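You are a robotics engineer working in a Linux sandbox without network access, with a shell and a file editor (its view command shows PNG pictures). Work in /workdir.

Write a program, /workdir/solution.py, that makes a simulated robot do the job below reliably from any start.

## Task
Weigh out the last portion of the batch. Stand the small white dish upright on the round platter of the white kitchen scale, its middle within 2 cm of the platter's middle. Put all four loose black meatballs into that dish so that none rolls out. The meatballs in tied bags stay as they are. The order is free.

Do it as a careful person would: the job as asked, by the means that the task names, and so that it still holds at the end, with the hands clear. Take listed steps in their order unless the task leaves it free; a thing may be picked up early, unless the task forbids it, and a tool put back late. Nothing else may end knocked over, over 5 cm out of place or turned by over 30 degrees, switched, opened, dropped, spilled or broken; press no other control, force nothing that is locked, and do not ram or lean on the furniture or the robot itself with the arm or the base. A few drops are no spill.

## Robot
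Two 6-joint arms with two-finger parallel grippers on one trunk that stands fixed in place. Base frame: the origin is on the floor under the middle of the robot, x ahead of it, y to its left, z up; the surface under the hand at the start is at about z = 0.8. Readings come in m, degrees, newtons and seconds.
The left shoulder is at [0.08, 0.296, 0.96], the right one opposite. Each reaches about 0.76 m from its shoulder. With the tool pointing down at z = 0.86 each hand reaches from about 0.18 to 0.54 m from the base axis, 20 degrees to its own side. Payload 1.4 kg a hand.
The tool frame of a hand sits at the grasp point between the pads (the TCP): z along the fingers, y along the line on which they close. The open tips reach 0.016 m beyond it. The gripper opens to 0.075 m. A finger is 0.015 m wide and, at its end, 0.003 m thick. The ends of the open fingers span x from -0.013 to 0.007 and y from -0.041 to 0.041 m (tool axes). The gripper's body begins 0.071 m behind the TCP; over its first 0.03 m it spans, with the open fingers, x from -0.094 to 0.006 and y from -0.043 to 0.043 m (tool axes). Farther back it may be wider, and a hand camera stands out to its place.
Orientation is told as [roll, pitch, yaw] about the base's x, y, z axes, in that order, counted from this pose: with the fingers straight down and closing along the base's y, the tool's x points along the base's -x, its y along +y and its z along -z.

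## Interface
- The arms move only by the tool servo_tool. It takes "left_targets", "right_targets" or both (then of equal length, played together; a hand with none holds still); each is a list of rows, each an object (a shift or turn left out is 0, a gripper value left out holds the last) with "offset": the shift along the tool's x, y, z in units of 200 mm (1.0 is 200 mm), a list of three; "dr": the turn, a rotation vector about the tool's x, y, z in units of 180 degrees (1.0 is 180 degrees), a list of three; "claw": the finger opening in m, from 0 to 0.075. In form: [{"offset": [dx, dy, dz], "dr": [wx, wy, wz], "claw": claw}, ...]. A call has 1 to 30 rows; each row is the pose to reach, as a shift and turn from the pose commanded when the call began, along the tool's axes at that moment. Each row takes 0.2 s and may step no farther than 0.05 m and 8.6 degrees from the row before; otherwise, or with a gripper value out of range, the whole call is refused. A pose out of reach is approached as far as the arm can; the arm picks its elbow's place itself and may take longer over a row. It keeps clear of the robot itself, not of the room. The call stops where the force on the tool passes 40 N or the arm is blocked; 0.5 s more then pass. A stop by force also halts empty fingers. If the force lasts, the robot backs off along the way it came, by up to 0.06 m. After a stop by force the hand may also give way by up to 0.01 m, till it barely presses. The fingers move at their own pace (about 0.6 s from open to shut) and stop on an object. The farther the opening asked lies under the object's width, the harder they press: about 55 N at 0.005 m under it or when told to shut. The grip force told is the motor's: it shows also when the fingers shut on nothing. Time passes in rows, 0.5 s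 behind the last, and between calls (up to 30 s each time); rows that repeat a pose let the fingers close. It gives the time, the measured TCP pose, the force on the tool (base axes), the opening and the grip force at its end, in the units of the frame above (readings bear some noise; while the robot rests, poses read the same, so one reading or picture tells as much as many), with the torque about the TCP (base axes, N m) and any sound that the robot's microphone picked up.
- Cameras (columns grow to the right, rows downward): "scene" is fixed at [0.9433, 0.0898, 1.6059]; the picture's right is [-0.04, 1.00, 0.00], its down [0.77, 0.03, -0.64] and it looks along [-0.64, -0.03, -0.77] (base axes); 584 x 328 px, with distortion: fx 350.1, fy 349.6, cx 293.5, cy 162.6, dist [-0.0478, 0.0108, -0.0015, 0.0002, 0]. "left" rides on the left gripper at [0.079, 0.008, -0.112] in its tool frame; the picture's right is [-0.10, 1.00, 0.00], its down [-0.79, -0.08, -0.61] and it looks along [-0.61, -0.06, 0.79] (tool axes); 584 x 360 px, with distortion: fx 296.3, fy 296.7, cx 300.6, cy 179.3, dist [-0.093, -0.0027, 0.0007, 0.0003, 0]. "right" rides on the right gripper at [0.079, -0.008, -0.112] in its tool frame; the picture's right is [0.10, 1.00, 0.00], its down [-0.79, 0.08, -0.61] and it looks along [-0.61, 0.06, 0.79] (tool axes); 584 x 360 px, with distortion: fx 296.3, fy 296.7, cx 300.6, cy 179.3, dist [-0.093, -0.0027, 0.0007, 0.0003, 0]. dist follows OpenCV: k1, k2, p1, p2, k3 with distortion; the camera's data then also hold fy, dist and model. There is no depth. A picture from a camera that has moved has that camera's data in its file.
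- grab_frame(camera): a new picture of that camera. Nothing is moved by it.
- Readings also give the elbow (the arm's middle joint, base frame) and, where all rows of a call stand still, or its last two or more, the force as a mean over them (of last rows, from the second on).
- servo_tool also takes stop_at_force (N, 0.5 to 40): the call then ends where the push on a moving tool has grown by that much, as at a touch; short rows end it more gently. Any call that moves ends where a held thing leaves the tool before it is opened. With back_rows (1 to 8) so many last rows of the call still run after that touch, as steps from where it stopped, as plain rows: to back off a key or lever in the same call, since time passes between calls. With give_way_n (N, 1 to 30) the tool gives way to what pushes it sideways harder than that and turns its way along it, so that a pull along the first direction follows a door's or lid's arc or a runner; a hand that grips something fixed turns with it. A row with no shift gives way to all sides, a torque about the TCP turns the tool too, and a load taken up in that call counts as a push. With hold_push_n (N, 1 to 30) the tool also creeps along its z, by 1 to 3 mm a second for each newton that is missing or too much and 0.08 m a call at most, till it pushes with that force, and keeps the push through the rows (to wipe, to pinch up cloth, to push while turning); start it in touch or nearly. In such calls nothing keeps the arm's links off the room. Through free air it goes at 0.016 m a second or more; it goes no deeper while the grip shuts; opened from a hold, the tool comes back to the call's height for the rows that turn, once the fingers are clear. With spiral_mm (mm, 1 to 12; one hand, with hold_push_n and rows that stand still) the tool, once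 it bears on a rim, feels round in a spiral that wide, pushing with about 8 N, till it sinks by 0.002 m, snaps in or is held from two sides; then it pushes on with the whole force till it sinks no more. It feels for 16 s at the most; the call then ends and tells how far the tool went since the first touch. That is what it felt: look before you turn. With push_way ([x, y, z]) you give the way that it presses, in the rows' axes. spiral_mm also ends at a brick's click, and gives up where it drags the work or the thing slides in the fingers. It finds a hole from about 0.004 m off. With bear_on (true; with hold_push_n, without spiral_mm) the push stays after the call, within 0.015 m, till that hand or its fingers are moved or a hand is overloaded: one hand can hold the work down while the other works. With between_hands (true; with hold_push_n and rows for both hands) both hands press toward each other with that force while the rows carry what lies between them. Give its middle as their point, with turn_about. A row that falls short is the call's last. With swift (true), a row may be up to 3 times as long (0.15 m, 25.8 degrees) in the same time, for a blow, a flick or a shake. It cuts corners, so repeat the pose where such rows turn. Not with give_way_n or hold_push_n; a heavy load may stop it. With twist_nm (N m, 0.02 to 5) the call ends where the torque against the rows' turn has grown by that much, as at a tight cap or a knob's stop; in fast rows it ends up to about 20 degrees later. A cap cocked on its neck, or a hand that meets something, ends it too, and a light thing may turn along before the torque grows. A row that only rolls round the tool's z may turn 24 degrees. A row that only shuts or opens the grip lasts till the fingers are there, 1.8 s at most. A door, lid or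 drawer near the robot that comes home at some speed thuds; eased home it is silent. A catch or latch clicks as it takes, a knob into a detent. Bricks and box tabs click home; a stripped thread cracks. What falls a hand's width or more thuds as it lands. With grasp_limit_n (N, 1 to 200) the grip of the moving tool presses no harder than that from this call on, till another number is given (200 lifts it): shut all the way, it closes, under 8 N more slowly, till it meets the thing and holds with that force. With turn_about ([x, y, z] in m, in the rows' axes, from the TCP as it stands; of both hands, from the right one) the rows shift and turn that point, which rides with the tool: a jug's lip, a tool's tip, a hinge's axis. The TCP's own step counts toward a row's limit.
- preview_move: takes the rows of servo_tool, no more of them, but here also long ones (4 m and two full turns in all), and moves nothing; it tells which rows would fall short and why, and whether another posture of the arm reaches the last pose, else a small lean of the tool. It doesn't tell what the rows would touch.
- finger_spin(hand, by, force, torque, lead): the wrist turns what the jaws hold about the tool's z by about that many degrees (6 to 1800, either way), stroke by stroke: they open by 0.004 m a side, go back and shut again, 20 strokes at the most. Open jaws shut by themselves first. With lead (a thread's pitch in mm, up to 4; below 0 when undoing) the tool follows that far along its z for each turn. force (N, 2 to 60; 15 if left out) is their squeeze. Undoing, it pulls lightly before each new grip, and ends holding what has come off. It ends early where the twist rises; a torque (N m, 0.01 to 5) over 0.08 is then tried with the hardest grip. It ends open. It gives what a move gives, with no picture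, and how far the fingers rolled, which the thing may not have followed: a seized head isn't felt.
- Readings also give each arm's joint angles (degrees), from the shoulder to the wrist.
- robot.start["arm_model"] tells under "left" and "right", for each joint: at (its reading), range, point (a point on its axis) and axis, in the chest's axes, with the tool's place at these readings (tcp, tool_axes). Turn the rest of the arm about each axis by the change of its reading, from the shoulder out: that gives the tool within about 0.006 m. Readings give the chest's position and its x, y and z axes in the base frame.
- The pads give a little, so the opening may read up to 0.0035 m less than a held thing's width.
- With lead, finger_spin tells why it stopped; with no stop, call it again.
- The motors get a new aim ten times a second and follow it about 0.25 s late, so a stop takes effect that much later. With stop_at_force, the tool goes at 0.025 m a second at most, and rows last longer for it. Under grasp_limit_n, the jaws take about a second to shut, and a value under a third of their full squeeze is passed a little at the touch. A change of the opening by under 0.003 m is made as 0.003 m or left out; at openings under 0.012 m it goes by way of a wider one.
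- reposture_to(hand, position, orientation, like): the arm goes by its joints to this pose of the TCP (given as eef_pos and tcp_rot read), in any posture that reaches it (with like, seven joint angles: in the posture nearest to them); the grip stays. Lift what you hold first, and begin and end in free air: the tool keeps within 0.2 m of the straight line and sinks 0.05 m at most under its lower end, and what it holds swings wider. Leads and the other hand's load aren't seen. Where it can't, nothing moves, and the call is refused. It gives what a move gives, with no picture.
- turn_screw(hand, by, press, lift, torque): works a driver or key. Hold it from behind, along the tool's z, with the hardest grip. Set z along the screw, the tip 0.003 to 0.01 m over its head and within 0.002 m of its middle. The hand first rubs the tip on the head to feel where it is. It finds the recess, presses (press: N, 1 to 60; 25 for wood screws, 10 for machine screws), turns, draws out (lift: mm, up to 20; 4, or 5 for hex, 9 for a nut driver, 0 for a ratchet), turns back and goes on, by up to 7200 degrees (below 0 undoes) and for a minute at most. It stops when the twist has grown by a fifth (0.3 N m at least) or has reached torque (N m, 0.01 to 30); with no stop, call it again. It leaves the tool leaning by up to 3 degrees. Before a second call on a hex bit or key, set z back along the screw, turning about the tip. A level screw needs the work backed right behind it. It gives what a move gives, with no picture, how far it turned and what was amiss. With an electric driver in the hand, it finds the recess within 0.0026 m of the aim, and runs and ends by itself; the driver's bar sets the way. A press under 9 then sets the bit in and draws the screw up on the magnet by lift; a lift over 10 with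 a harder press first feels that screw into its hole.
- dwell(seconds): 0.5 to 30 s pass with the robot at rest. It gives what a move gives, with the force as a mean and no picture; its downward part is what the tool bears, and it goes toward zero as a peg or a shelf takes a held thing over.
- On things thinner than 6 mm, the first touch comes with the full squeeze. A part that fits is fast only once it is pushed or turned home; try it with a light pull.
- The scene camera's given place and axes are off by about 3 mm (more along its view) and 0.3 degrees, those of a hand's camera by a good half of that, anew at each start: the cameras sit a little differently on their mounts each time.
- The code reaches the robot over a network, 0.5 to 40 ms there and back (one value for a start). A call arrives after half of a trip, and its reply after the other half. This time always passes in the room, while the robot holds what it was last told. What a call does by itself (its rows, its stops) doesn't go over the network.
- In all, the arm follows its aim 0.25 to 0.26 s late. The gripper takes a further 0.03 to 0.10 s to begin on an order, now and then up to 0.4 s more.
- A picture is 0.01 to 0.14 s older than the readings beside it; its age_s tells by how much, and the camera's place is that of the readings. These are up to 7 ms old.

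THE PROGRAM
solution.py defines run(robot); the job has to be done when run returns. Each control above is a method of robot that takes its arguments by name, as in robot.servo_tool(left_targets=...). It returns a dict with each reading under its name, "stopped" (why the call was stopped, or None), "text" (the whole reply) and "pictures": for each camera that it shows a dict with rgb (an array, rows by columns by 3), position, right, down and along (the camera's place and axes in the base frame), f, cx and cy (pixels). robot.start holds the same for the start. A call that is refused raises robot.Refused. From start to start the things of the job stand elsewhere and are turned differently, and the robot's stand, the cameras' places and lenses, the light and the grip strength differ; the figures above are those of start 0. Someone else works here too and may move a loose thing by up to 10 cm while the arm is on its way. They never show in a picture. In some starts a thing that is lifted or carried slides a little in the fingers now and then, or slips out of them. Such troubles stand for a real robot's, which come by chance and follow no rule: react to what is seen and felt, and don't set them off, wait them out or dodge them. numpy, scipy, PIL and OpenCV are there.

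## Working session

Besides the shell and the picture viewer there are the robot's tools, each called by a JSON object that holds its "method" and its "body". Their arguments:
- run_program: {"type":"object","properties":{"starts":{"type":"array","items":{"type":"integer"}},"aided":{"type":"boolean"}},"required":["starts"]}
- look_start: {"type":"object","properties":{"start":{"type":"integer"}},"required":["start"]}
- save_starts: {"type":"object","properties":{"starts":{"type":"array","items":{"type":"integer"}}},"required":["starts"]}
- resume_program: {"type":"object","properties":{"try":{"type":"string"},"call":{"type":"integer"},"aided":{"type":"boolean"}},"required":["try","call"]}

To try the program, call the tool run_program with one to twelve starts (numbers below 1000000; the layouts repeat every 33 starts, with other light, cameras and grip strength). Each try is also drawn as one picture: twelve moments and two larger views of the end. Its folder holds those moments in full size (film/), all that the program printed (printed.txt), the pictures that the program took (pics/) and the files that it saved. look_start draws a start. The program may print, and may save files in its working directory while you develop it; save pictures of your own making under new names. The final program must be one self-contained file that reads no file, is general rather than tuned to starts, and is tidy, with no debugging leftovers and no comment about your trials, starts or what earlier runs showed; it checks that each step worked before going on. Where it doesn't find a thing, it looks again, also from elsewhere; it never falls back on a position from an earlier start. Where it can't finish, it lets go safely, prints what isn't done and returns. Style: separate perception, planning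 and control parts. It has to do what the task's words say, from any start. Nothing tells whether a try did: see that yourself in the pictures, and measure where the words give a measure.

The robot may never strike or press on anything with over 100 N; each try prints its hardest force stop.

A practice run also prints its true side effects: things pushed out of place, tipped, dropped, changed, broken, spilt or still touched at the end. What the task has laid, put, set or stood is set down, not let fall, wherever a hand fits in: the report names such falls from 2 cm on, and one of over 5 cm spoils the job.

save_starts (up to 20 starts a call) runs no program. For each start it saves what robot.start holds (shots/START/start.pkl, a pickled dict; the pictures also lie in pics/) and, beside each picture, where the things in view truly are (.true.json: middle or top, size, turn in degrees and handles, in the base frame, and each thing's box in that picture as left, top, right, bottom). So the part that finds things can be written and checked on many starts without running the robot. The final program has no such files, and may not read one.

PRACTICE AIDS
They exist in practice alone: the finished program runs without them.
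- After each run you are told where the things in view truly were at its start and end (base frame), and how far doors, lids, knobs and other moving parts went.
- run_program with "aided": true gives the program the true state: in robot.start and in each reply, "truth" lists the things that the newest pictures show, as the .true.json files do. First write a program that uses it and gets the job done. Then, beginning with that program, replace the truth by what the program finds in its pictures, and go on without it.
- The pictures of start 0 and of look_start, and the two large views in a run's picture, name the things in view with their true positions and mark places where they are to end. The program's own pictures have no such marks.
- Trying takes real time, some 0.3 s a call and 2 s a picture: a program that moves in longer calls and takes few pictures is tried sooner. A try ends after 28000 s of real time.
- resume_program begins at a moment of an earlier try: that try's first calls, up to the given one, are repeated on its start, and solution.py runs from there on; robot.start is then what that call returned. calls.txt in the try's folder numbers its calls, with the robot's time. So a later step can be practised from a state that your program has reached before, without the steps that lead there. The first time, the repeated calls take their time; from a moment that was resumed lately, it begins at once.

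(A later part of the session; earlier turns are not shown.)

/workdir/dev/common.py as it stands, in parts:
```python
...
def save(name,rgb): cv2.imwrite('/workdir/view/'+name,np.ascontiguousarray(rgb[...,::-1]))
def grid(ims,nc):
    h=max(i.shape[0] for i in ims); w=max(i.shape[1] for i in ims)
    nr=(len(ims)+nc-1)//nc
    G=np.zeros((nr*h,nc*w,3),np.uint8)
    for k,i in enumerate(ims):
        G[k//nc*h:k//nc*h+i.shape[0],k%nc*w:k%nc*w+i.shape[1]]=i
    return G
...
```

{"method": "run_program", "body": {"starts": [4022,4023,4024,4025,4026,4027,4028,4029,4030,4031,4032,4033]}}

```text
start 4022: the program ran to its end; ended at 284 s after 221 calls; force stops 0; side effects: none; picture: runs/123_start4022/film.png
truly, at the start (base frame, m): dip dish middle [0.346, 0.226, 0.815], turned -121.0 degrees; scale platter middle [0.465, -0.08, 0.834], turned -90.0 degrees; black meatball middle [0.546, 0.17, 0.814], turned -14.0 degrees; black meatball middle [0.575, 0.115, 0.814], turned -173.0 degrees; black meatball middle [0.539, 0.229, 0.814], turned 145.0 degrees; black meatball middle [0.588, 0.226, 0.815], turned -56.0 degrees; light key middle [0.349, -0.136, 0.828], slid to -0.0 (shut 0.0, open 0.001); tare key middle [0.349, -0.114, 0.828], slid to -0.0 (shut 0.0, open 0.001); power key middle [0.349, -0.092, 0.828], slid to -0.0 (shut 0.0, open 0.001); kitchen scale middle [0.43, -0.08, 0.816], turned -90.0 degrees; tied meatball bag middle [0.662, -0.267, 0.839], turned -90.0 degrees; zip bag of flour middle [0.543, -0.53, 0.828], turned -76.0 degrees; zip bag of flour middle [0.551, -0.536, 0.82], turned -83.0 degrees; zip bag of flour middle [0.559, -0.542, 0.812], turned -93.0 degrees; pack of plastic bags middle [0.669, -0.413, 0.811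], turned -92.0 degrees; zip bag of flour middle [0.567, -0.546, 0.804], turned -86.0 degrees
truly, at the end (base frame, m): dip dish middle [0.467, -0.084, 0.853], turned 156.0 degrees; scale platter middle [0.465, -0.08, 0.834], turned -90.0 degrees; black meatball middle [0.469, -0.104, 0.859], turned -78.0 degrees; black meatball middle [0.485, -0.081, 0.857], turned -70.0 degrees; black meatball middle [0.461, -0.068, 0.858], turned 71.0 degrees; black meatball middle [0.447, -0.091, 0.86], turned -33.0 degrees; power key middle [0.349, -0.092, 0.828], slid to -0.0 (shut 0.0, open 0.001); kitchen scale middle [0.43, -0.08, 0.816], turned -90.0 degrees; tare key middle [0.349, -0.114, 0.828], slid to -0.0 (shut 0.0, open 0.001); light key middle [0.349, -0.136, 0.828], slid to -0.0 (shut 0.0, open 0.001); zip bag of flour middle [0.543, -0.53, 0.828], turned -76.0 degrees; steel tray middle [0.659, 0.18, 0.824], turned -93.0 degrees; zip bag of flour middle [0.551, -0.536, 0.82], turned -83.0 degrees; zip bag of flour middle [0.559, -0.542, 0.812], turned -93.0 degrees; zip bag of flour middle [0.567, -0.546, 0.804], turned -86.0 degrees; pack of plastic bags middle [0.669, -0.413, 0.811], turned -92.0 degrees
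truly, parts that move: light key slides from 0 (shut) to 1 (open) mm: -0 at the start, -0 to -0 on the way, -0 at the end; tare key slides from 0 (shut) to 1 (open) mm: -0 at the start, -0 to -0 on the way, -0 at the end; power key slides from 0 (shut) to 1 (open) mm: -0 at the start, -0 to -0 on the way, -0 at the end
Done: the dish stands on the platter with all the meatballs in it.

start 4023: the program ran to its end; ended at 326 s after 261 calls; force stops 0; side effects: none; picture: runs/123_start4023/film.png
truly, at the start (base frame, m): dip dish middle [0.288, 0.158, 0.815], turned -35.0 degrees; scale platter middle [0.465, -0.03, 0.834], turned -90.0 degrees; black meatball middle [0.546, 0.22, 0.814], turned -14.0 degrees; black meatball middle [0.575, 0.165, 0.814], turned -173.0 degrees; black meatball middle [0.539, 0.279, 0.814], turned 145.0 degrees; black meatball middle [0.588, 0.276, 0.815], turned -56.0 degrees; light key middle [0.349, -0.086, 0.828], slid to -0.0 (shut 0.0, open 0.001); zip bag of flour middle [0.543, -0.48, 0.828], turned -76.0 degrees; tare key middle [0.349, -0.064, 0.828], slid to -0.0 (shut 0.0, open 0.001); zip bag of flour middle [0.551, -0.486, 0.82], turned -83.0 degrees; zip bag of flour middle [0.559, -0.492, 0.812], turned -93.0 degrees; power key middle [0.349, -0.042, 0.828], slid to -0.0 (shut 0.0, open 0.001); zip bag of flour middle [0.567, -0.496, 0.804], turned -86.0 degrees; kitchen scale middle [0.43, -0.03, 0.816], turned -90.0 degrees; tied meatball bag middle [0.662, -0.217, 0.839], turned -90.0 degrees; pack of plastic bags middle [0.669, -0.363, 0.811], turned -92.0 degrees
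truly, at the end (base frame, m): dip dish middle [0.465, -0.033, 0.853], turned -100.0 degrees; scale platter middle [0.465, -0.03, 0.834], turned -90.0 degrees; black meatball middle [0.459, -0.052, 0.86], turned -119.0 degrees; black meatball middle [0.485, -0.039, 0.859], turned -122.0 degrees; black meatball middle [0.476, -0.016, 0.859], turned 33.0 degrees; black meatball middle [0.448, -0.027, 0.859], turned -49.0 degrees; power key middle [0.349, -0.042, 0.828], slid to -0.0 (shut 0.0, open 0.001); kitchen scale middle [0.43, -0.03, 0.816], turned -90.0 degrees; tare key middle [0.349, -0.064, 0.828], slid to -0.0 (shut 0.0, open 0.001); light key middle [0.349, -0.086, 0.828], slid to -0.0 (shut 0.0, open 0.001); zip bag of flour middle [0.543, -0.48, 0.828], turned -76.0 degrees; zip bag of flour middle [0.551, -0.486, 0.82], turned -83.0 degrees; zip bag of flour middle [0.559, -0.492, 0.812], turned -93.0 degrees; zip bag of flour middle [0.567, -0.496, 0.804], turned -86.0 degrees; steel tray middle [0.659, 0.23, 0.824], turned -93.0 degrees; pack of plastic bags middle [0.669, -0.363, 0.811], turned -92.0 degrees
truly, parts that move: light key slides from 0 (shut) to 1 (open) mm: -0 at the start, -0 to -0 on the way, -0 at the end; tare key slides from 0 (shut) to 1 (open) mm: -0 at the start, -0 to -0 on the way, -0 at the end; power key slides from 0 (shut) to 1 (open) mm: -0 at the start, -0 to -0 on the way, -0 at the end
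Setback: stopped in row 5 (left hand): the held thing left the tool; the commanded pose is now the measured one.
Setback: the dish is not where it was.
Done: the dish stands on the platter with all the meatballs in it.

start 4024: the program ran to its end; ended at 303 s after 237 calls; force stops 0; side effects: none; picture: runs/123_start4024/film.png
truly, at the start (base frame, m): dip dish middle [0.38, 0.209, 0.815], turned 11.0 degrees; scale platter middle [0.465, -0.08, 0.834], turned -90.0 degrees; black meatball middle [0.546, 0.17, 0.814], turned -14.0 degrees; black meatball middle [0.575, 0.115, 0.814], turned -173.0 degrees; black meatball middle [0.539, 0.229, 0.814], turned 145.0 degrees; black meatball middle [0.588, 0.226, 0.815], turned -56.0 degrees; light key middle [0.349, -0.136, 0.828], slid to -0.0 (shut 0.0, open 0.001); tare key middle [0.349, -0.114, 0.828], slid to -0.0 (shut 0.0, open 0.001); power key middle [0.349, -0.092, 0.828], slid to -0.0 (shut 0.0, open 0.001); kitchen scale middle [0.43, -0.08, 0.816], turned -90.0 degrees; tied meatball bag middle [0.662, -0.267, 0.839], turned -90.0 degrees; zip bag of flour middle [0.543, -0.53, 0.828], turned -76.0 degrees; zip bag of flour middle [0.551, -0.536, 0.82], turned -83.0 degrees; zip bag of flour middle [0.559, -0.542, 0.812], turned -93.0 degrees; pack of plastic bags middle [0.669, -0.413, 0.811], turned -92.0 degrees; zip bag of flour middle [0.567, -0.546, 0.804], turned -86.0 degrees
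truly, at the end (base frame, m): dip dish middle [0.465, -0.08, 0.853], turned -84.0 degrees; scale platter middle [0.465, -0.08, 0.834], turned -90.0 degrees; black meatball middle [0.472, -0.097, 0.859], turned -81.0 degrees; black meatball middle [0.478, -0.07, 0.857], turned -153.0 degrees; black meatball middle [0.451, -0.064, 0.858], turned 65.0 degrees; black meatball middle [0.445, -0.088, 0.859], turned -4.0 degrees; power key middle [0.349, -0.092, 0.828], slid to -0.0 (shut 0.0, open 0.001); kitchen scale middle [0.43, -0.08, 0.816], turned -90.0 degrees; light key middle [0.349, -0.136, 0.828], slid to -0.0 (shut 0.0, open 0.001); tare key middle [0.349, -0.114, 0.828], slid to -0.0 (shut 0.0, open 0.001); zip bag of flour middle [0.543, -0.53, 0.828], turned -76.0 degrees; zip bag of flour middle [0.551, -0.536, 0.82], turned -83.0 degrees; zip bag of flour middle [0.559, -0.542, 0.812], turned -93.0 degrees; zip bag of flour middle [0.567, -0.546, 0.804], turned -86.0 degrees; steel tray middle [0.659, 0.18, 0.824], turned -93.0 degrees; pack of plastic bags middle [0.669, -0.413, 0.811], turned -92.0 degrees
truly, parts that move: light key slides from 0 (shut) to 1 (open) mm: -0 at the start, -0 to -0 on the way, -0 at the end; tare key slides from 0 (shut) to 1 (open) mm: -0 at the start, -0 to -0 on the way, -0 at the end; power key slides from 0 (shut) to 1 (open) mm: -0 at the start, -0 to -0 on the way, -0 at the end
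Done: the dish stands on the platter with all the meatballs in it.

start 4025: the program ran to its end; ended at 321 s after 252 calls; force stops 0; side effects: none; picture: runs/123_start4025/film.png
truly, at the start (base frame, m): dip dish middle [0.344, 0.16, 0.815], turned 142.0 degrees; scale platter middle [0.465, -0.08, 0.834], turned -90.0 degrees; black meatball middle [0.546, 0.17, 0.814], turned -14.0 degrees; black meatball middle [0.575, 0.115, 0.814], turned -173.0 degrees; black meatball middle [0.539, 0.229, 0.814], turned 145.0 degrees; black meatball middle [0.588, 0.226, 0.815], turned -56.0 degrees; light key middle [0.349, -0.136, 0.828], slid to -0.0 (shut 0.0, open 0.001); tare key middle [0.349, -0.114, 0.828], slid to -0.0 (shut 0.0, open 0.001); power key middle [0.349, -0.092, 0.828], slid to -0.0 (shut 0.0, open 0.001); kitchen scale middle [0.43, -0.08, 0.816], turned -90.0 degrees; tied meatball bag middle [0.662, -0.267, 0.839], turned -90.0 degrees; zip bag of flour middle [0.543, -0.53, 0.828], turned -76.0 degrees; zip bag of flour middle [0.551, -0.536, 0.82], turned -83.0 degrees; zip bag of flour middle [0.559, -0.542, 0.812], turned -93.0 degrees; pack of plastic bags middle [0.669, -0.413, 0.811], turned -92.0 degrees; zip bag of flour middle [0.567, -0.546, 0.804], turned -86.0 degrees
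truly, at the end (base frame, m): dip dish middle [0.467, -0.085, 0.853], turned 50.0 degrees; scale platter middle [0.465, -0.08, 0.834], turned -90.0 degrees; black meatball middle [0.459, -0.103, 0.86], turned -136.0 degrees; black meatball middle [0.475, -0.068, 0.857], turned 167.0 degrees; black meatball middle [0.483, -0.093, 0.858], turned 134.0 degrees; black meatball middle [0.448, -0.079, 0.86], turned -49.0 degrees; power key middle [0.349, -0.092, 0.828], slid to -0.0 (shut 0.0, open 0.001); kitchen scale middle [0.43, -0.08, 0.816], turned -90.0 degrees; tare key middle [0.349, -0.114, 0.828], slid to -0.0 (shut 0.0, open 0.001); light key middle [0.349, -0.136, 0.828], slid to -0.0 (shut 0.0, open 0.001); zip bag of flour middle [0.543, -0.53, 0.828], turned -76.0 degrees; zip bag of flour middle [0.551, -0.536, 0.82], turned -83.0 degrees; zip bag of flour middle [0.559, -0.542, 0.812], turned -93.0 degrees; steel tray middle [0.659, 0.18, 0.824], turned -93.0 degrees; zip bag of flour middle [0.567, -0.546, 0.804], turned -86.0 degrees; pack of plastic bags middle [0.669, -0.413, 0.811], turned -92.0 degrees
truly, parts that move: light key slides from 0 (shut) to 1 (open) mm: -0 at the start, -0 to -0 on the way, -0 at the end; tare key slides from 0 (shut) to 1 (open) mm: -0 at the start, -0 to -0 on the way, -0 at the end; power key slides from 0 (shut) to 1 (open) mm: -0 at the start, -0 to -0 on the way, -0 at the end
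Setback: the dish is not where it was.
Done: the dish stands on the platter with all the meatballs in it.

start 4026: the program ran to its end; ended at 309 s after 228 calls; force stops 0; side effects: none; picture: runs/123_start4026/film.png
truly, at the start (base frame, m): dip dish middle [0.359, 0.149, 0.815], turned -91.0 degrees; scale platter middle [0.515, -0.08, 0.834], turned -90.0 degrees; black meatball middle [0.596, 0.17, 0.814], turned -14.0 degrees; black meatball middle [0.625, 0.115, 0.814], turned -173.0 degrees; black meatball middle [0.589, 0.229, 0.814], turned 145.0 degrees; black meatball middle [0.638, 0.226, 0.815], turned -56.0 degrees; power key middle [0.399, -0.092, 0.828], slid to -0.0 (shut 0.0, open 0.001); tare key middle [0.399, -0.114, 0.828], slid to -0.0 (shut 0.0, open 0.001); light key middle [0.399, -0.136, 0.828], slid to -0.0 (shut 0.0, open 0.001); kitchen scale middle [0.48, -0.08, 0.816], turned -90.0 degrees; steel tray middle [0.709, 0.18, 0.825], turned -93.0 degrees
truly, at the end (base frame, m): dip dish middle [0.515, -0.083, 0.853], turned 169.0 degrees; scale platter middle [0.515, -0.08, 0.834], turned -90.0 degrees; black meatball middle [0.533, -0.081, 0.859], turned 0.0 degrees; black meatball middle [0.511, -0.064, 0.857], turned -119.0 degrees; black meatball middle [0.494, -0.085, 0.859], turned 170.0 degrees; black meatball middle [0.513, -0.102, 0.859], turned -127.0 degrees; power key middle [0.399, -0.092, 0.828], slid to -0.0 (shut 0.0, open 0.001); kitchen scale middle [0.48, -0.08, 0.816], turned -90.0 degrees; tare key middle [0.399, -0.114, 0.828], slid to -0.0 (shut 0.0, open 0.001); light key middle [0.399, -0.136, 0.828], slid to -0.0 (shut 0.0, open 0.001); zip bag of flour middle [0.593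, -0.53, 0.828], turned -76.0 degrees; zip bag of flour middle [0.601, -0.536, 0.82], turned -83.0 degrees; steel tray middle [0.709, 0.18, 0.824], turned -93.0 degrees; zip bag of flour middle [0.609, -0.542, 0.812], turned -93.0 degrees; zip bag of flour middle [0.617, -0.546, 0.804], turned -86.0 degrees
truly, parts that move: power key slides from 0 (shut) to 1 (open) mm: -0 at the start, -0 to -0 on the way, -0 at the end; tare key slides from 0 (shut) to 1 (open) mm: -0 at the start, -0 to -0 on the way, -0 at the end; light key slides from 0 (shut) to 1 (open) mm: -0 at the start, -0 to -0 on the way, -0 at the end
Done: the dish stands on the platter with all the meatballs in it.

start 4027: the program ran to its end; ended at 327 s after 251 calls; force stops 0; side effects: none; picture: runs/123_start4027/film.png
truly, at the start (base frame, m): dip dish middle [0.342, 0.153, 0.815], turned 157.0 degrees; scale platter middle [0.465, -0.08, 0.834], turned -90.0 degrees; black meatball middle [0.546, 0.17, 0.814], turned -14.0 degrees; black meatball middle [0.575, 0.115, 0.814], turned -173.0 degrees; black meatball middle [0.539, 0.229, 0.814], turned 145.0 degrees; black meatball middle [0.588, 0.226, 0.815], turned -56.0 degrees; light key middle [0.349, -0.136, 0.828], slid to -0.0 (shut 0.0, open 0.001); tare key middle [0.349, -0.114, 0.828], slid to -0.0 (shut 0.0, open 0.001); power key middle [0.349, -0.092, 0.828], slid to -0.0 (shut 0.0, open 0.001); kitchen scale middle [0.43, -0.08, 0.816], turned -90.0 degrees; tied meatball bag middle [0.662, -0.267, 0.839], turned -90.0 degrees; zip bag of flour middle [0.543, -0.53, 0.828], turned -76.0 degrees; zip bag of flour middle [0.551, -0.536, 0.82], turned -83.0 degrees; zip bag of flour middle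 [0.559, -0.542, 0.812], turned -93.0 degrees; pack of plastic bags middle [0.669, -0.413, 0.811], turned -92.0 degrees; zip bag of flour middle [0.567, -0.546, 0.804], turned -86.0 degrees
truly, at the end (base frame, m): dip dish middle [0.467, -0.081, 0.853], turned -151.0 degrees; scale platter middle [0.465, -0.08, 0.834], turned -90.0 degrees; black meatball middle [0.453, -0.089, 0.859], turned -23.0 degrees; black meatball middle [0.476, -0.099, 0.859], turned -125.0 degrees; black meatball middle [0.46, -0.062, 0.859], turned 144.0 degrees; black meatball middle [0.484, -0.069, 0.859], turned 4.0 degrees; power key middle [0.349, -0.092, 0.828], slid to -0.0 (shut 0.0, open 0.001); kitchen scale middle [0.43, -0.08, 0.816], turned -90.0 degrees; light key middle [0.349, -0.136, 0.828], slid to -0.0 (shut 0.0, open 0.001); tare key middle [0.349, -0.114, 0.828], slid to -0.0 (shut 0.0, open 0.001); zip bag of flour middle [0.543, -0.53, 0.828], turned -76.0 degrees; zip bag of flour middle [0.551, -0.536, 0.82], turned -83.0 degrees; zip bag of flour middle [0.559, -0.542, 0.812], turned -93.0 degrees; steel tray middle [0.659, 0.18, 0.824], turned -93.0 degrees; zip bag of flour middle [0.567, -0.546, 0.804], turned -86.0 degrees; pack of plastic bags middle [0.669, -0.413, 0.811], turned -92.0 degrees
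truly, parts that move: light key slides from 0 (shut) to 1 (open) mm: -0 at the start, -0 to -0 on the way, -0 at the end; tare key slides from 0 (shut) to 1 (open) mm: -0 at the start, -0 to -0 on the way, -0 at the end; power key slides from 0 (shut) to 1 (open) mm: -0 at the start, -0 to -0 on the way, -0 at the end
Done: the dish stands on the platter with all the meatballs in it.

start 4028: the program ran to its end; ended at 299 s after 227 calls; force stops 0; side effects: none; picture: runs/123_start4028/film.png
truly, at the start (base frame, m): dip dish middle [0.374, 0.181, 0.815], turned 131.0 degrees; scale platter middle [0.465, -0.08, 0.834], turned -90.0 degrees; black meatball middle [0.546, 0.17, 0.814], turned -14.0 degrees; black meatball middle [0.575, 0.115, 0.814], turned -173.0 degrees; black meatball middle [0.539, 0.229, 0.814], turned 145.0 degrees; black meatball middle [0.588, 0.226, 0.815], turned -56.0 degrees; light key middle [0.349, -0.136, 0.828], slid to -0.0 (shut 0.0, open 0.001); tare key middle [0.349, -0.114, 0.828], slid to -0.0 (shut 0.0, open 0.001); power key middle [0.349, -0.092, 0.828], slid to -0.0 (shut 0.0, open 0.001); kitchen scale middle [0.43, -0.08, 0.816], turned -90.0 degrees; tied meatball bag middle [0.662, -0.267, 0.839], turned -90.0 degrees; zip bag of flour middle [0.543, -0.53, 0.828], turned -76.0 degrees; zip bag of flour middle [0.551, -0.536, 0.82], turned -83.0 degrees; zip bag of flour middle [0.559, -0.542, 0.812], turned -93.0 degrees; pack of plastic bags middle [0.669, -0.413, 0.811], turned -92.0 degrees; zip bag of flour middle [0.567, -0.546, 0.804], turned -86.0 degrees
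truly, at the end (base frame, m): dip dish middle [0.464, -0.084, 0.853], turned 42.0 degrees; scale platter middle [0.465, -0.08, 0.834], turned -90.0 degrees; black meatball middle [0.446, -0.091, 0.859], turned 25.0 degrees; black meatball middle [0.477, -0.076, 0.857], turned -86.0 degrees; black meatball middle [0.467, -0.103, 0.86], turned 73.0 degrees; black meatball middle [0.453, -0.064, 0.86], turned -141.0 degrees; power key middle [0.349, -0.092, 0.828], slid to -0.0 (shut 0.0, open 0.001); kitchen scale middle [0.43, -0.08, 0.816], turned -90.0 degrees; light key middle [0.349, -0.136, 0.828], slid to -0.0 (shut 0.0, open 0.001); tare key middle [0.349, -0.114, 0.828], slid to -0.0 (shut 0.0, open 0.001); zip bag of flour middle [0.543, -0.53, 0.828], turned -76.0 degrees; zip bag of flour middle [0.551, -0.536, 0.82], turned -83.0 degrees; zip bag of flour middle [0.559, -0.542, 0.812], turned -93.0 degrees; steel tray middle [0.659, 0.18, 0.824], turned -93.0 degrees; zip bag of flour middle [0.567, -0.546, 0.804], turned -86.0 degrees; pack of plastic bags middle [0.669, -0.413, 0.811], turned -92.0 degrees
truly, parts that move: light key slides from 0 (shut) to 1 (open) mm: -0 at the start, -0 to -0 on the way, -0 at the end; tare key slides from 0 (shut) to 1 (open) mm: -0 at the start, -0 to -0 on the way, -0 at the end; power key slides from 0 (shut) to 1 (open) mm: -0 at the start, -0 to -0 on the way, -0 at the end
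Done: the dish stands on the platter with all the meatballs in it.

start 4029: the program ran to its end; ended at 322 s after 239 calls; force stops 0; side effects: none; picture: runs/123_start4029/film.png
truly, at the start (base frame, m): dip dish middle [0.472, 0.191, 0.815], turned -115.0 degrees; scale platter middle [0.515, -0.08, 0.834], turned -90.0 degrees; black meatball middle [0.596, 0.17, 0.814], turned -14.0 degrees; black meatball middle [0.625, 0.115, 0.814], turned -173.0 degrees; black meatball middle [0.589, 0.229, 0.814], turned 145.0 degrees; black meatball middle [0.638, 0.226, 0.815], turned -56.0 degrees; power key middle [0.399, -0.092, 0.828], slid to -0.0 (shut 0.0, open 0.001); tare key middle [0.399, -0.114, 0.828], slid to -0.0 (shut 0.0, open 0.001); light key middle [0.399, -0.136, 0.828], slid to -0.0 (shut 0.0, open 0.001); kitchen scale middle [0.48, -0.08, 0.816], turned -90.0 degrees; freezer lid middle [0.318, 0.79, 0.908], turned to -0.0 degrees (shut 0.0, open 85.0)
truly, at the end (base frame, m): dip dish middle [0.517, -0.083, 0.853], turned 128.0 degrees; scale platter middle [0.515, -0.08, 0.834], turned -90.0 degrees; black meatball middle [0.522, -0.103, 0.859], turned -65.0 degrees; black meatball middle [0.536, -0.078, 0.857], turned -121.0 degrees; black meatball middle [0.511, -0.065, 0.858], turned 95.0 degrees; black meatball middle [0.499, -0.089, 0.859], turned -46.0 degrees; power key middle [0.399, -0.092, 0.828], slid to -0.0 (shut 0.0, open 0.001); tare key middle [0.399, -0.114, 0.828], slid to -0.0 (shut 0.0, open 0.001); kitchen scale middle [0.48, -0.08, 0.816], turned -90.0 degrees; light key middle [0.399, -0.136, 0.828], slid to -0.0 (shut 0.0, open 0.001); zip bag of flour middle [0.593, -0.53,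 0.828], turned -76.0 degrees; zip bag of flour middle [0.601, -0.536, 0.82], turned -83.0 degrees; steel tray middle [0.709, 0.18, 0.824], turned -93.0 degrees; zip bag of flour middle [0.609, -0.542, 0.812], turned -93.0 degrees; zip bag of flour middle [0.617, -0.546, 0.804], turned -86.0 degrees
truly, parts that move: power key slides from 0 (shut) to 1 (open) mm: -0 at the start, -0 to -0 on the way, -0 at the end; tare key slides from 0 (shut) to 1 (open) mm: -0 at the start, -0 to -0 on the way, -0 at the end; light key slides from 0 (shut) to 1 (open) mm: -0 at the start, -0 to -0 on the way, -0 at the end; freezer lid turns from 0 (shut) to 85 (open) degrees: -0 at the start, -0 to -0 on the way, -0 at the end
Done: the dish stands on the platter with all the meatballs in it.

start 4030: the program ran to its end; ended at 308 s after 237 calls; force stops 0; side effects: none; picture: runs/123_start4030/film.png
truly, at the start (base frame, m): dip dish middle [0.37, 0.173, 0.815], turned -16.0 degrees; scale platter middle [0.465, -0.08, 0.834], turned -90.0 degrees; black meatball middle [0.546, 0.17, 0.814], turned -14.0 degrees; black meatball middle [0.575, 0.115, 0.814], turned -173.0 degrees; black meatball middle [0.539, 0.229, 0.814], turned 145.0 degrees; black meatball middle [0.588, 0.226, 0.815], turned -56.0 degrees; light key middle [0.349, -0.136, 0.828], slid to -0.0 (shut 0.0, open 0.001); tare key middle [0.349, -0.114, 0.828], slid to -0.0 (shut 0.0, open 0.001); power key middle [0.349, -0.092, 0.828], slid to -0.0 (shut 0.0, open 0.001); kitchen scale middle [0.43, -0.08, 0.816], turned -90.0 degrees; tied meatball bag middle [0.662, -0.267, 0.839], turned -90.0 degrees; zip bag of flour middle [0.543, -0.53, 0.828], turned -76.0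 degrees; zip bag of flour middle [0.551, -0.536, 0.82], turned -83.0 degrees; zip bag of flour middle [0.559, -0.542, 0.812], turned -93.0 degrees; pack of plastic bags middle [0.669, -0.413, 0.811], turned -92.0 degrees; zip bag of flour middle [0.567, -0.546, 0.804], turned -86.0 degrees
truly, at the end (base frame, m): dip dish middle [0.467, -0.081, 0.853], turned -111.0 degrees; scale platter middle [0.465, -0.08, 0.834], turned -90.0 degrees; black meatball middle [0.478, -0.098, 0.859], turned -37.0 degrees; black meatball middle [0.461, -0.064, 0.857], turned -118.0 degrees; black meatball middle [0.449, -0.09, 0.858], turned 125.0 degrees; black meatball middle [0.486, -0.074, 0.86], turned -29.0 degrees; power key middle [0.349, -0.092, 0.828], slid to -0.0 (shut 0.0, open 0.001); kitchen scale middle [0.43, -0.08, 0.816], turned -90.0 degrees; tare key middle [0.349, -0.114, 0.828], slid to -0.0 (shut 0.0, open 0.001); light key middle [0.349, -0.136, 0.828], slid to -0.0 (shut 0.0, open 0.001); zip bag of flour middle [0.543, -0.53, 0.828], turned -76.0 degrees; zip bag of flour middle [0.551, -0.536, 0.82], turned -83.0 degrees; steel tray middle [0.659, 0.18, 0.824], turned -93.0 degrees; zip bag of flour middle [0.559, -0.542, 0.812], turned -93.0 degrees; zip bag of flour middle [0.567, -0.546, 0.804], turned -86.0 degrees; pack of plastic bags middle [0.669, -0.413, 0.811], turned -92.0 degrees
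truly, parts that move: light key slides from 0 (shut) to 1 (open) mm: -0 at the start, -0 to -0 on the way, -0 at the end; tare key slides from 0 (shut) to 1 (open) mm: -0 at the start, -0 to -0 on the way, -0 at the end; power key slides from 0 (shut) to 1 (open) mm: -0 at the start, -0 to -0 on the way, -0 at the end
Done: the dish stands on the platter with all the meatballs in it.

start 4031: the program ran to its end; ended at 298 s after 226 calls; force stops 0; side effects: none; picture: runs/123_start4031/film.png
truly, at the start (base frame, m): dip dish middle [0.467, 0.264, 0.815], turned -18.0 degrees; scale platter middle [0.515, -0.03, 0.834], turned -90.0 degrees; black meatball middle [0.596, 0.22, 0.814], turned -14.0 degrees; black meatball middle [0.625, 0.165, 0.814], turned -173.0 degrees; black meatball middle [0.589, 0.279, 0.814], turned 145.0 degrees; black meatball middle [0.638, 0.276, 0.815], turned -56.0 degrees; light key middle [0.399, -0.086, 0.828], slid to -0.0 (shut 0.0, open 0.001); tare key middle [0.399, -0.064, 0.828], slid to -0.0 (shut 0.0, open 0.001); power key middle [0.399, -0.042, 0.828], slid to -0.0 (shut 0.0, open 0.001); zip bag of flour middle [0.593, -0.48, 0.828], turned -76.0 degrees; zip bag of flour middle [0.601, -0.486, 0.82], turned -83.0 degrees; kitchen scale middle [0.48, -0.03, 0.816], turned -90.0 degrees; zip bag of flour middle [0.609, -0.492, 0.812], turned -93.0 degrees; zip bag of flour middle [0.617, -0.496, 0.804], turned -86.0 degrees; tied meatball bag middle [0.712, -0.217, 0.839], turned -90.0 degrees; pack of plastic bags middle [0.719, -0.363, 0.811], turned -92.0 degrees
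truly, at the end (base frame, m): dip dish middle [0.514, -0.034, 0.853], turned -123.0 degrees; scale platter middle [0.515, -0.03, 0.834], turned -90.0 degrees; black meatball middle [0.523, -0.05, 0.859], turned -57.0 degrees; black meatball middle [0.53, -0.022, 0.858], turned 152.0 degrees; black meatball middle [0.503, -0.021, 0.859], turned -177.0 degrees; black meatball middle [0.497, -0.045, 0.859], turned -32.0 degrees; power key middle [0.399, -0.042, 0.828], slid to -0.0 (shut 0.0, open 0.001); tare key middle [0.399, -0.064, 0.828], slid to -0.0 (shut 0.0, open 0.001); kitchen scale middle [0.48, -0.03, 0.816], turned -90.0 degrees; light key middle [0.399, -0.086, 0.828], slid to -0.0 (shut 0.0, open 0.001); zip bag of flour middle [0.593, -0.48, 0.828], turned -76.0 degrees; zip bag of flour middle [0.601, -0.486, 0.82], turned -83.0 degrees; zip bag of flour middle [0.609, -0.492, 0.812], turned -93.0 degrees; zip bag of flour middle [0.617, -0.496, 0.804], turned -86.0 degrees; steel tray middle [0.709, 0.23, 0.824], turned -93.0 degrees
truly, parts that move: light key slides from 0 (shut) to 1 (open) mm: -0 at the start, -0 to -0 on the way, -0 at the end; tare key slides from 0 (shut) to 1 (open) mm: -0 at the start, -0 to -0 on the way, -0 at the end; power key slides from 0 (shut) to 1 (open) mm: -0 at the start, -0 to -0 on the way, -0 at the end
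Done: the dish stands on the platter with all the meatballs in it.

start 4032: the program ran to its end; ended at 305 s after 233 calls; force stops 0; side effects: none; picture: runs/123_start4032/film.png
truly, at the start (base frame, m): dip dish middle [0.47, 0.114, 0.815], turned 171.0 degrees; scale platter middle [0.515, -0.08, 0.834], turned -90.0 degrees; black meatball middle [0.596, 0.17, 0.814], turned -14.0 degrees; black meatball middle [0.625, 0.115, 0.814], turned -173.0 degrees; black meatball middle [0.589, 0.229, 0.814], turned 145.0 degrees; black meatball middle [0.638, 0.226, 0.815], turned -56.0 degrees; light key middle [0.399, -0.136, 0.828], slid to -0.0 (shut 0.0, open 0.001); tare key middle [0.399, -0.114, 0.828], slid to -0.0 (shut 0.0, open 0.001); power key middle [0.399, -0.092, 0.828], slid to -0.0 (shut 0.0, open 0.001); kitchen scale middle [0.48, -0.08, 0.816], turned -90.0 degrees; zip bag of flour middle [0.593, -0.53, 0.828], turned -76.0 degrees; zip bag of flour middle [0.601, -0.536, 0.82], turned -83.0 degrees; tied meatball bag middle [0.712, -0.267, 0.839], turned -90.0 degrees; zip bag of flour middle [0.609, -0.542, 0.812], turned -93.0 degrees; zip bag of flour middle [0.617, -0.546, 0.804], turned -86.0 degrees; pack of plastic bags middle [0.719, -0.413, 0.811], turned -92.0 degrees
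truly, at the end (base frame, m): dip dish middle [0.517, -0.083, 0.853], turned 66.0 degrees; scale platter middle [0.515, -0.08, 0.834], turned -90.0 degrees; black meatball middle [0.513, -0.102, 0.859], turned -93.0 degrees; black meatball middle [0.538, -0.091, 0.859], turned -117.0 degrees; black meatball middle [0.531, -0.067, 0.859], turned 50.0 degrees; black meatball middle [0.498, -0.079, 0.859], turned -26.0 degrees; power key middle [0.399, -0.092, 0.828], slid to -0.0 (shut 0.0, open 0.001); tare key middle [0.399, -0.114, 0.828], slid to -0.0 (shut 0.0, open 0.001); kitchen scale middle [0.48, -0.08, 0.816], turned -90.0 degrees; light key middle [0.399, -0.136, 0.828], slid to -0.0 (shut 0.0, open 0.001); zip bag of flour middle [0.593, -0.53, 0.828], turned -76.0 degrees; zip bag of flour middle [0.601, -0.536, 0.82], turned -83.0 degrees; steel tray middle [0.709, 0.18, 0.824], turned -93.0 degrees; zip bag of flour middle [0.609, -0.542, 0.812], turned -93.0 degrees; zip bag of flour middle [0.617, -0.546, 0.804], turned -86.0 degrees
truly, parts that move: light key slides from 0 (shut) to 1 (open) mm: -0 at the start, -0 to -0 on the way, -0 at the end; tare key slides from 0 (shut) to 1 (open) mm: -0 at the start, -0 to -0 on the way, -0 at the end; power key slides from 0 (shut) to 1 (open) mm: -0 at the start, -0 to -0 on the way, -0 at the end
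Done: the dish stands on the platter with all the meatballs in it.

start 4033: the program ran to its end; ended at 309 s after 226 calls; force stops 0; side effects: none; picture: runs/123_start4033/film.png
truly, at the start (base frame, m): dip dish middle [0.35, 0.117, 0.815], turned -142.0 degrees; scale platter middle [0.465, -0.08, 0.834], turned -90.0 degrees; black meatball middle [0.546, 0.17, 0.814], turned -14.0 degrees; black meatball middle [0.575, 0.115, 0.814], turned -173.0 degrees; black meatball middle [0.539, 0.229, 0.814], turned 145.0 degrees; black meatball middle [0.588, 0.226, 0.815], turned -56.0 degrees; light key middle [0.349, -0.136, 0.828], slid to -0.0 (shut 0.0, open 0.001); tare key middle [0.349, -0.114, 0.828], slid to -0.0 (shut 0.0, open 0.001); power key middle [0.349, -0.092, 0.828], slid to -0.0 (shut 0.0, open 0.001); kitchen scale middle [0.43, -0.08, 0.816], turned -90.0 degrees; tied meatball bag middle [0.662, -0.267, 0.839], turned -90.0 degrees; zip bag of flour middle [0.543, -0.53, 0.828], turned -76.0 degrees; zip bag of flour middle [0.551, -0.536, 0.82], turned -83.0 degrees; zip bag of flour middle [0.559, -0.542, 0.812], turned -93.0 degrees; pack of plastic bags middle [0.669, -0.413, 0.811], turned -92.0 degrees; zip bag of flour middle [0.567, -0.546, 0.804], turned -86.0 degrees
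truly, at the end (base frame, m): dip dish middle [0.467, -0.082, 0.853], turned -92.0 degrees; scale platter middle [0.465, -0.08, 0.834], turned -90.0 degrees; black meatball middle [0.487, -0.084, 0.859], turned 46.0 degrees; black meatball middle [0.466, -0.101, 0.859], turned -70.0 degrees; black meatball middle [0.464, -0.062, 0.858], turned 44.0 degrees; black meatball middle [0.446, -0.082, 0.86], turned -77.0 degrees; power key middle [0.349, -0.092, 0.828], slid to -0.0 (shut 0.0, open 0.001); kitchen scale middle [0.43, -0.08, 0.816], turned -90.0 degrees; light key middle [0.349, -0.136, 0.828], slid to -0.0 (shut 0.0, open 0.001); tare key middle [0.349, -0.114, 0.828], slid to -0.0 (shut 0.0, open 0.001); zip bag of flour middle [0.543, -0.53, 0.828], turned -76.0 degrees; zip bag of flour middle [0.551, -0.536, 0.82], turned -83.0 degrees; steel tray middle [0.659, 0.18, 0.824], turned -93.0 degrees; zip bag of flour middle [0.559, -0.542, 0.812], turned -93.0 degrees; zip bag of flour middle [0.567, -0.546, 0.804], turned -86.0 degrees; pack of plastic bags middle [0.669, -0.413, 0.811], turned -92.0 degrees
truly, parts that move: light key slides from 0 (shut) to 1 (open) mm: -0 at the start, -0 to -0 on the way, -0 at the end; tare key slides from 0 (shut) to 1 (open) mm: -0 at the start, -0 to -0 on the way, -0 at the end; power key slides from 0 (shut) to 1 (open) mm: -0 at the start, -0 to -0 on the way, -0 at the end
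Done: the dish stands on the platter with all the meatballs in it.
```

```bash
cd /workdir; md5sum solution.py dev/solution_final_123.py runs/123_start4023/solution.py; cat runs/123_start4023/printed.txt; head -48 runs/123_start4023/calls.txt | awk '{printf "%s %s %s | ", $1,$2,$4}' | fold -w 200; echo; ls runs/123_start4023/pics | grep png | head -22 | tr '\n' ' '
```

```text
2cf8411ab7cbf01a85a130f4df753b3c  solution.py
2cf8411ab7cbf01a85a130f4df753b3c  dev/solution_final_123.py
2cf8411ab7cbf01a85a130f4df753b3c  runs/123_start4023/solution.py
Setback: stopped in row 5 (left hand): the held thing left the tool; the commanded pose is now the measured one.
Setback: the dish is not where it was.
Done: the dish stands on the platter with all the meatballs in it.
1 2.8 servo_tool | 2 4.9 servo_tool | 3 4.9 grab_frame | 4 6.8 grab_frame | 5 8.9 servo_tool | 6 10.8 servo_tool | 7 10.8 grab_frame | 8 12.3 servo_tool | 9 14.3 servo_tool | 10 14.3 grab_frame | 11 1
5.7 servo_tool | 12 16.8 servo_tool | 13 19.1 servo_tool | 14 20.3 dwell | 15 21.8 servo_tool | 16 21.8 grab_frame | 17 23.9 servo_tool | 18 24.8 servo_tool | 19 26.1 servo_tool | 20 27.9 servo_tool |
 21 29.1 servo_tool | 22 29.1 grab_frame | 23 29.3 grab_frame | 24 31.1 servo_tool | 25 33.0 servo_tool | 26 33.0 grab_frame | 27 34.6 servo_tool | 28 36.5 servo_tool | 29 36.5 grab_frame | 30 37.3 gr
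ab_frame | 31 39.0 servo_tool | 32 40.8 servo_tool | 33 41.7 servo_tool | 34 41.7 grab_frame | 35 42.0 grab_frame | 36 44.0 servo_tool | 37 46.0 servo_tool | 38 46.0 grab_frame | 39 47.5 servo_tool | 
40 49.4 servo_tool | 41 49.4 grab_frame | 42 50.7 servo_tool | 43 51.8 servo_tool | 44 53.7 servo_tool | 45 54.9 dwell | 46 56.4 servo_tool | 47 56.4 grab_frame | 48 60.6 servo_tool | 
000_left.png 000_right.png 000_scene.png 003_scene.png 004_left.png 008_left.png 011_left.png 018_left.png 026_scene.png 027_left.png 030_left.png 034_left.png 035_scene.png 039_scene.png 040_left.png 043_left.png 047_left.png 054_left.png 057_left.png 069_scene.png 070_left.png 074_left.png 
```

View /workdir/runs/123_start4023/film.png

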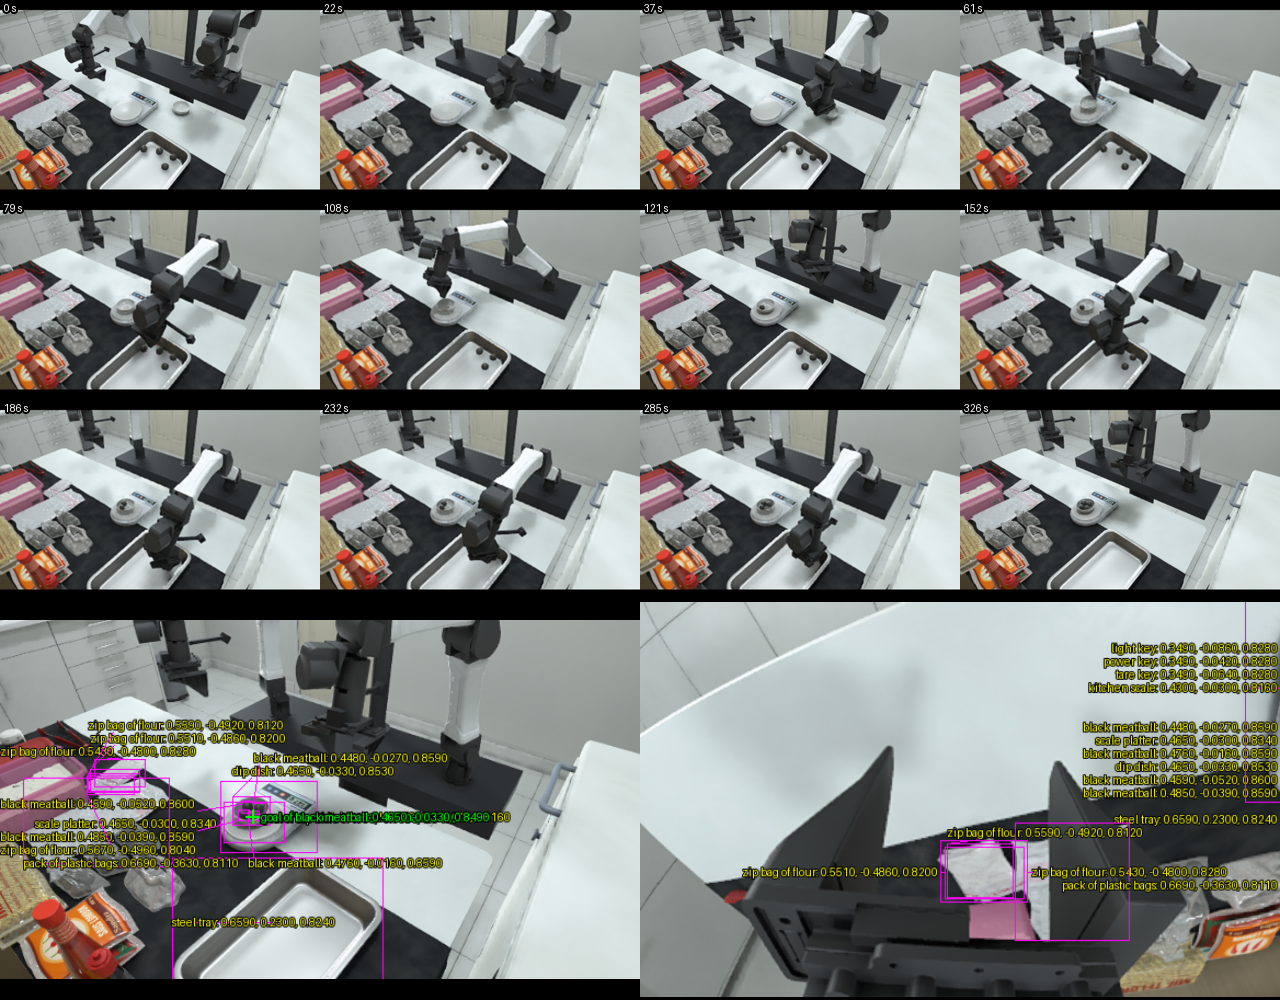

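```bash
cd /workdir/dev; python3 - <<'P'
from common import *
ims=[cv2.imread(f'/workdir/runs/123_start4023/pics/{n}.png')[...,::-1] for n in ('003_scene','018_left','026_scene','027_left','034_left','039_scene')]
save('a.png',grid(ims,2))
P
```

```text
(no output)
```

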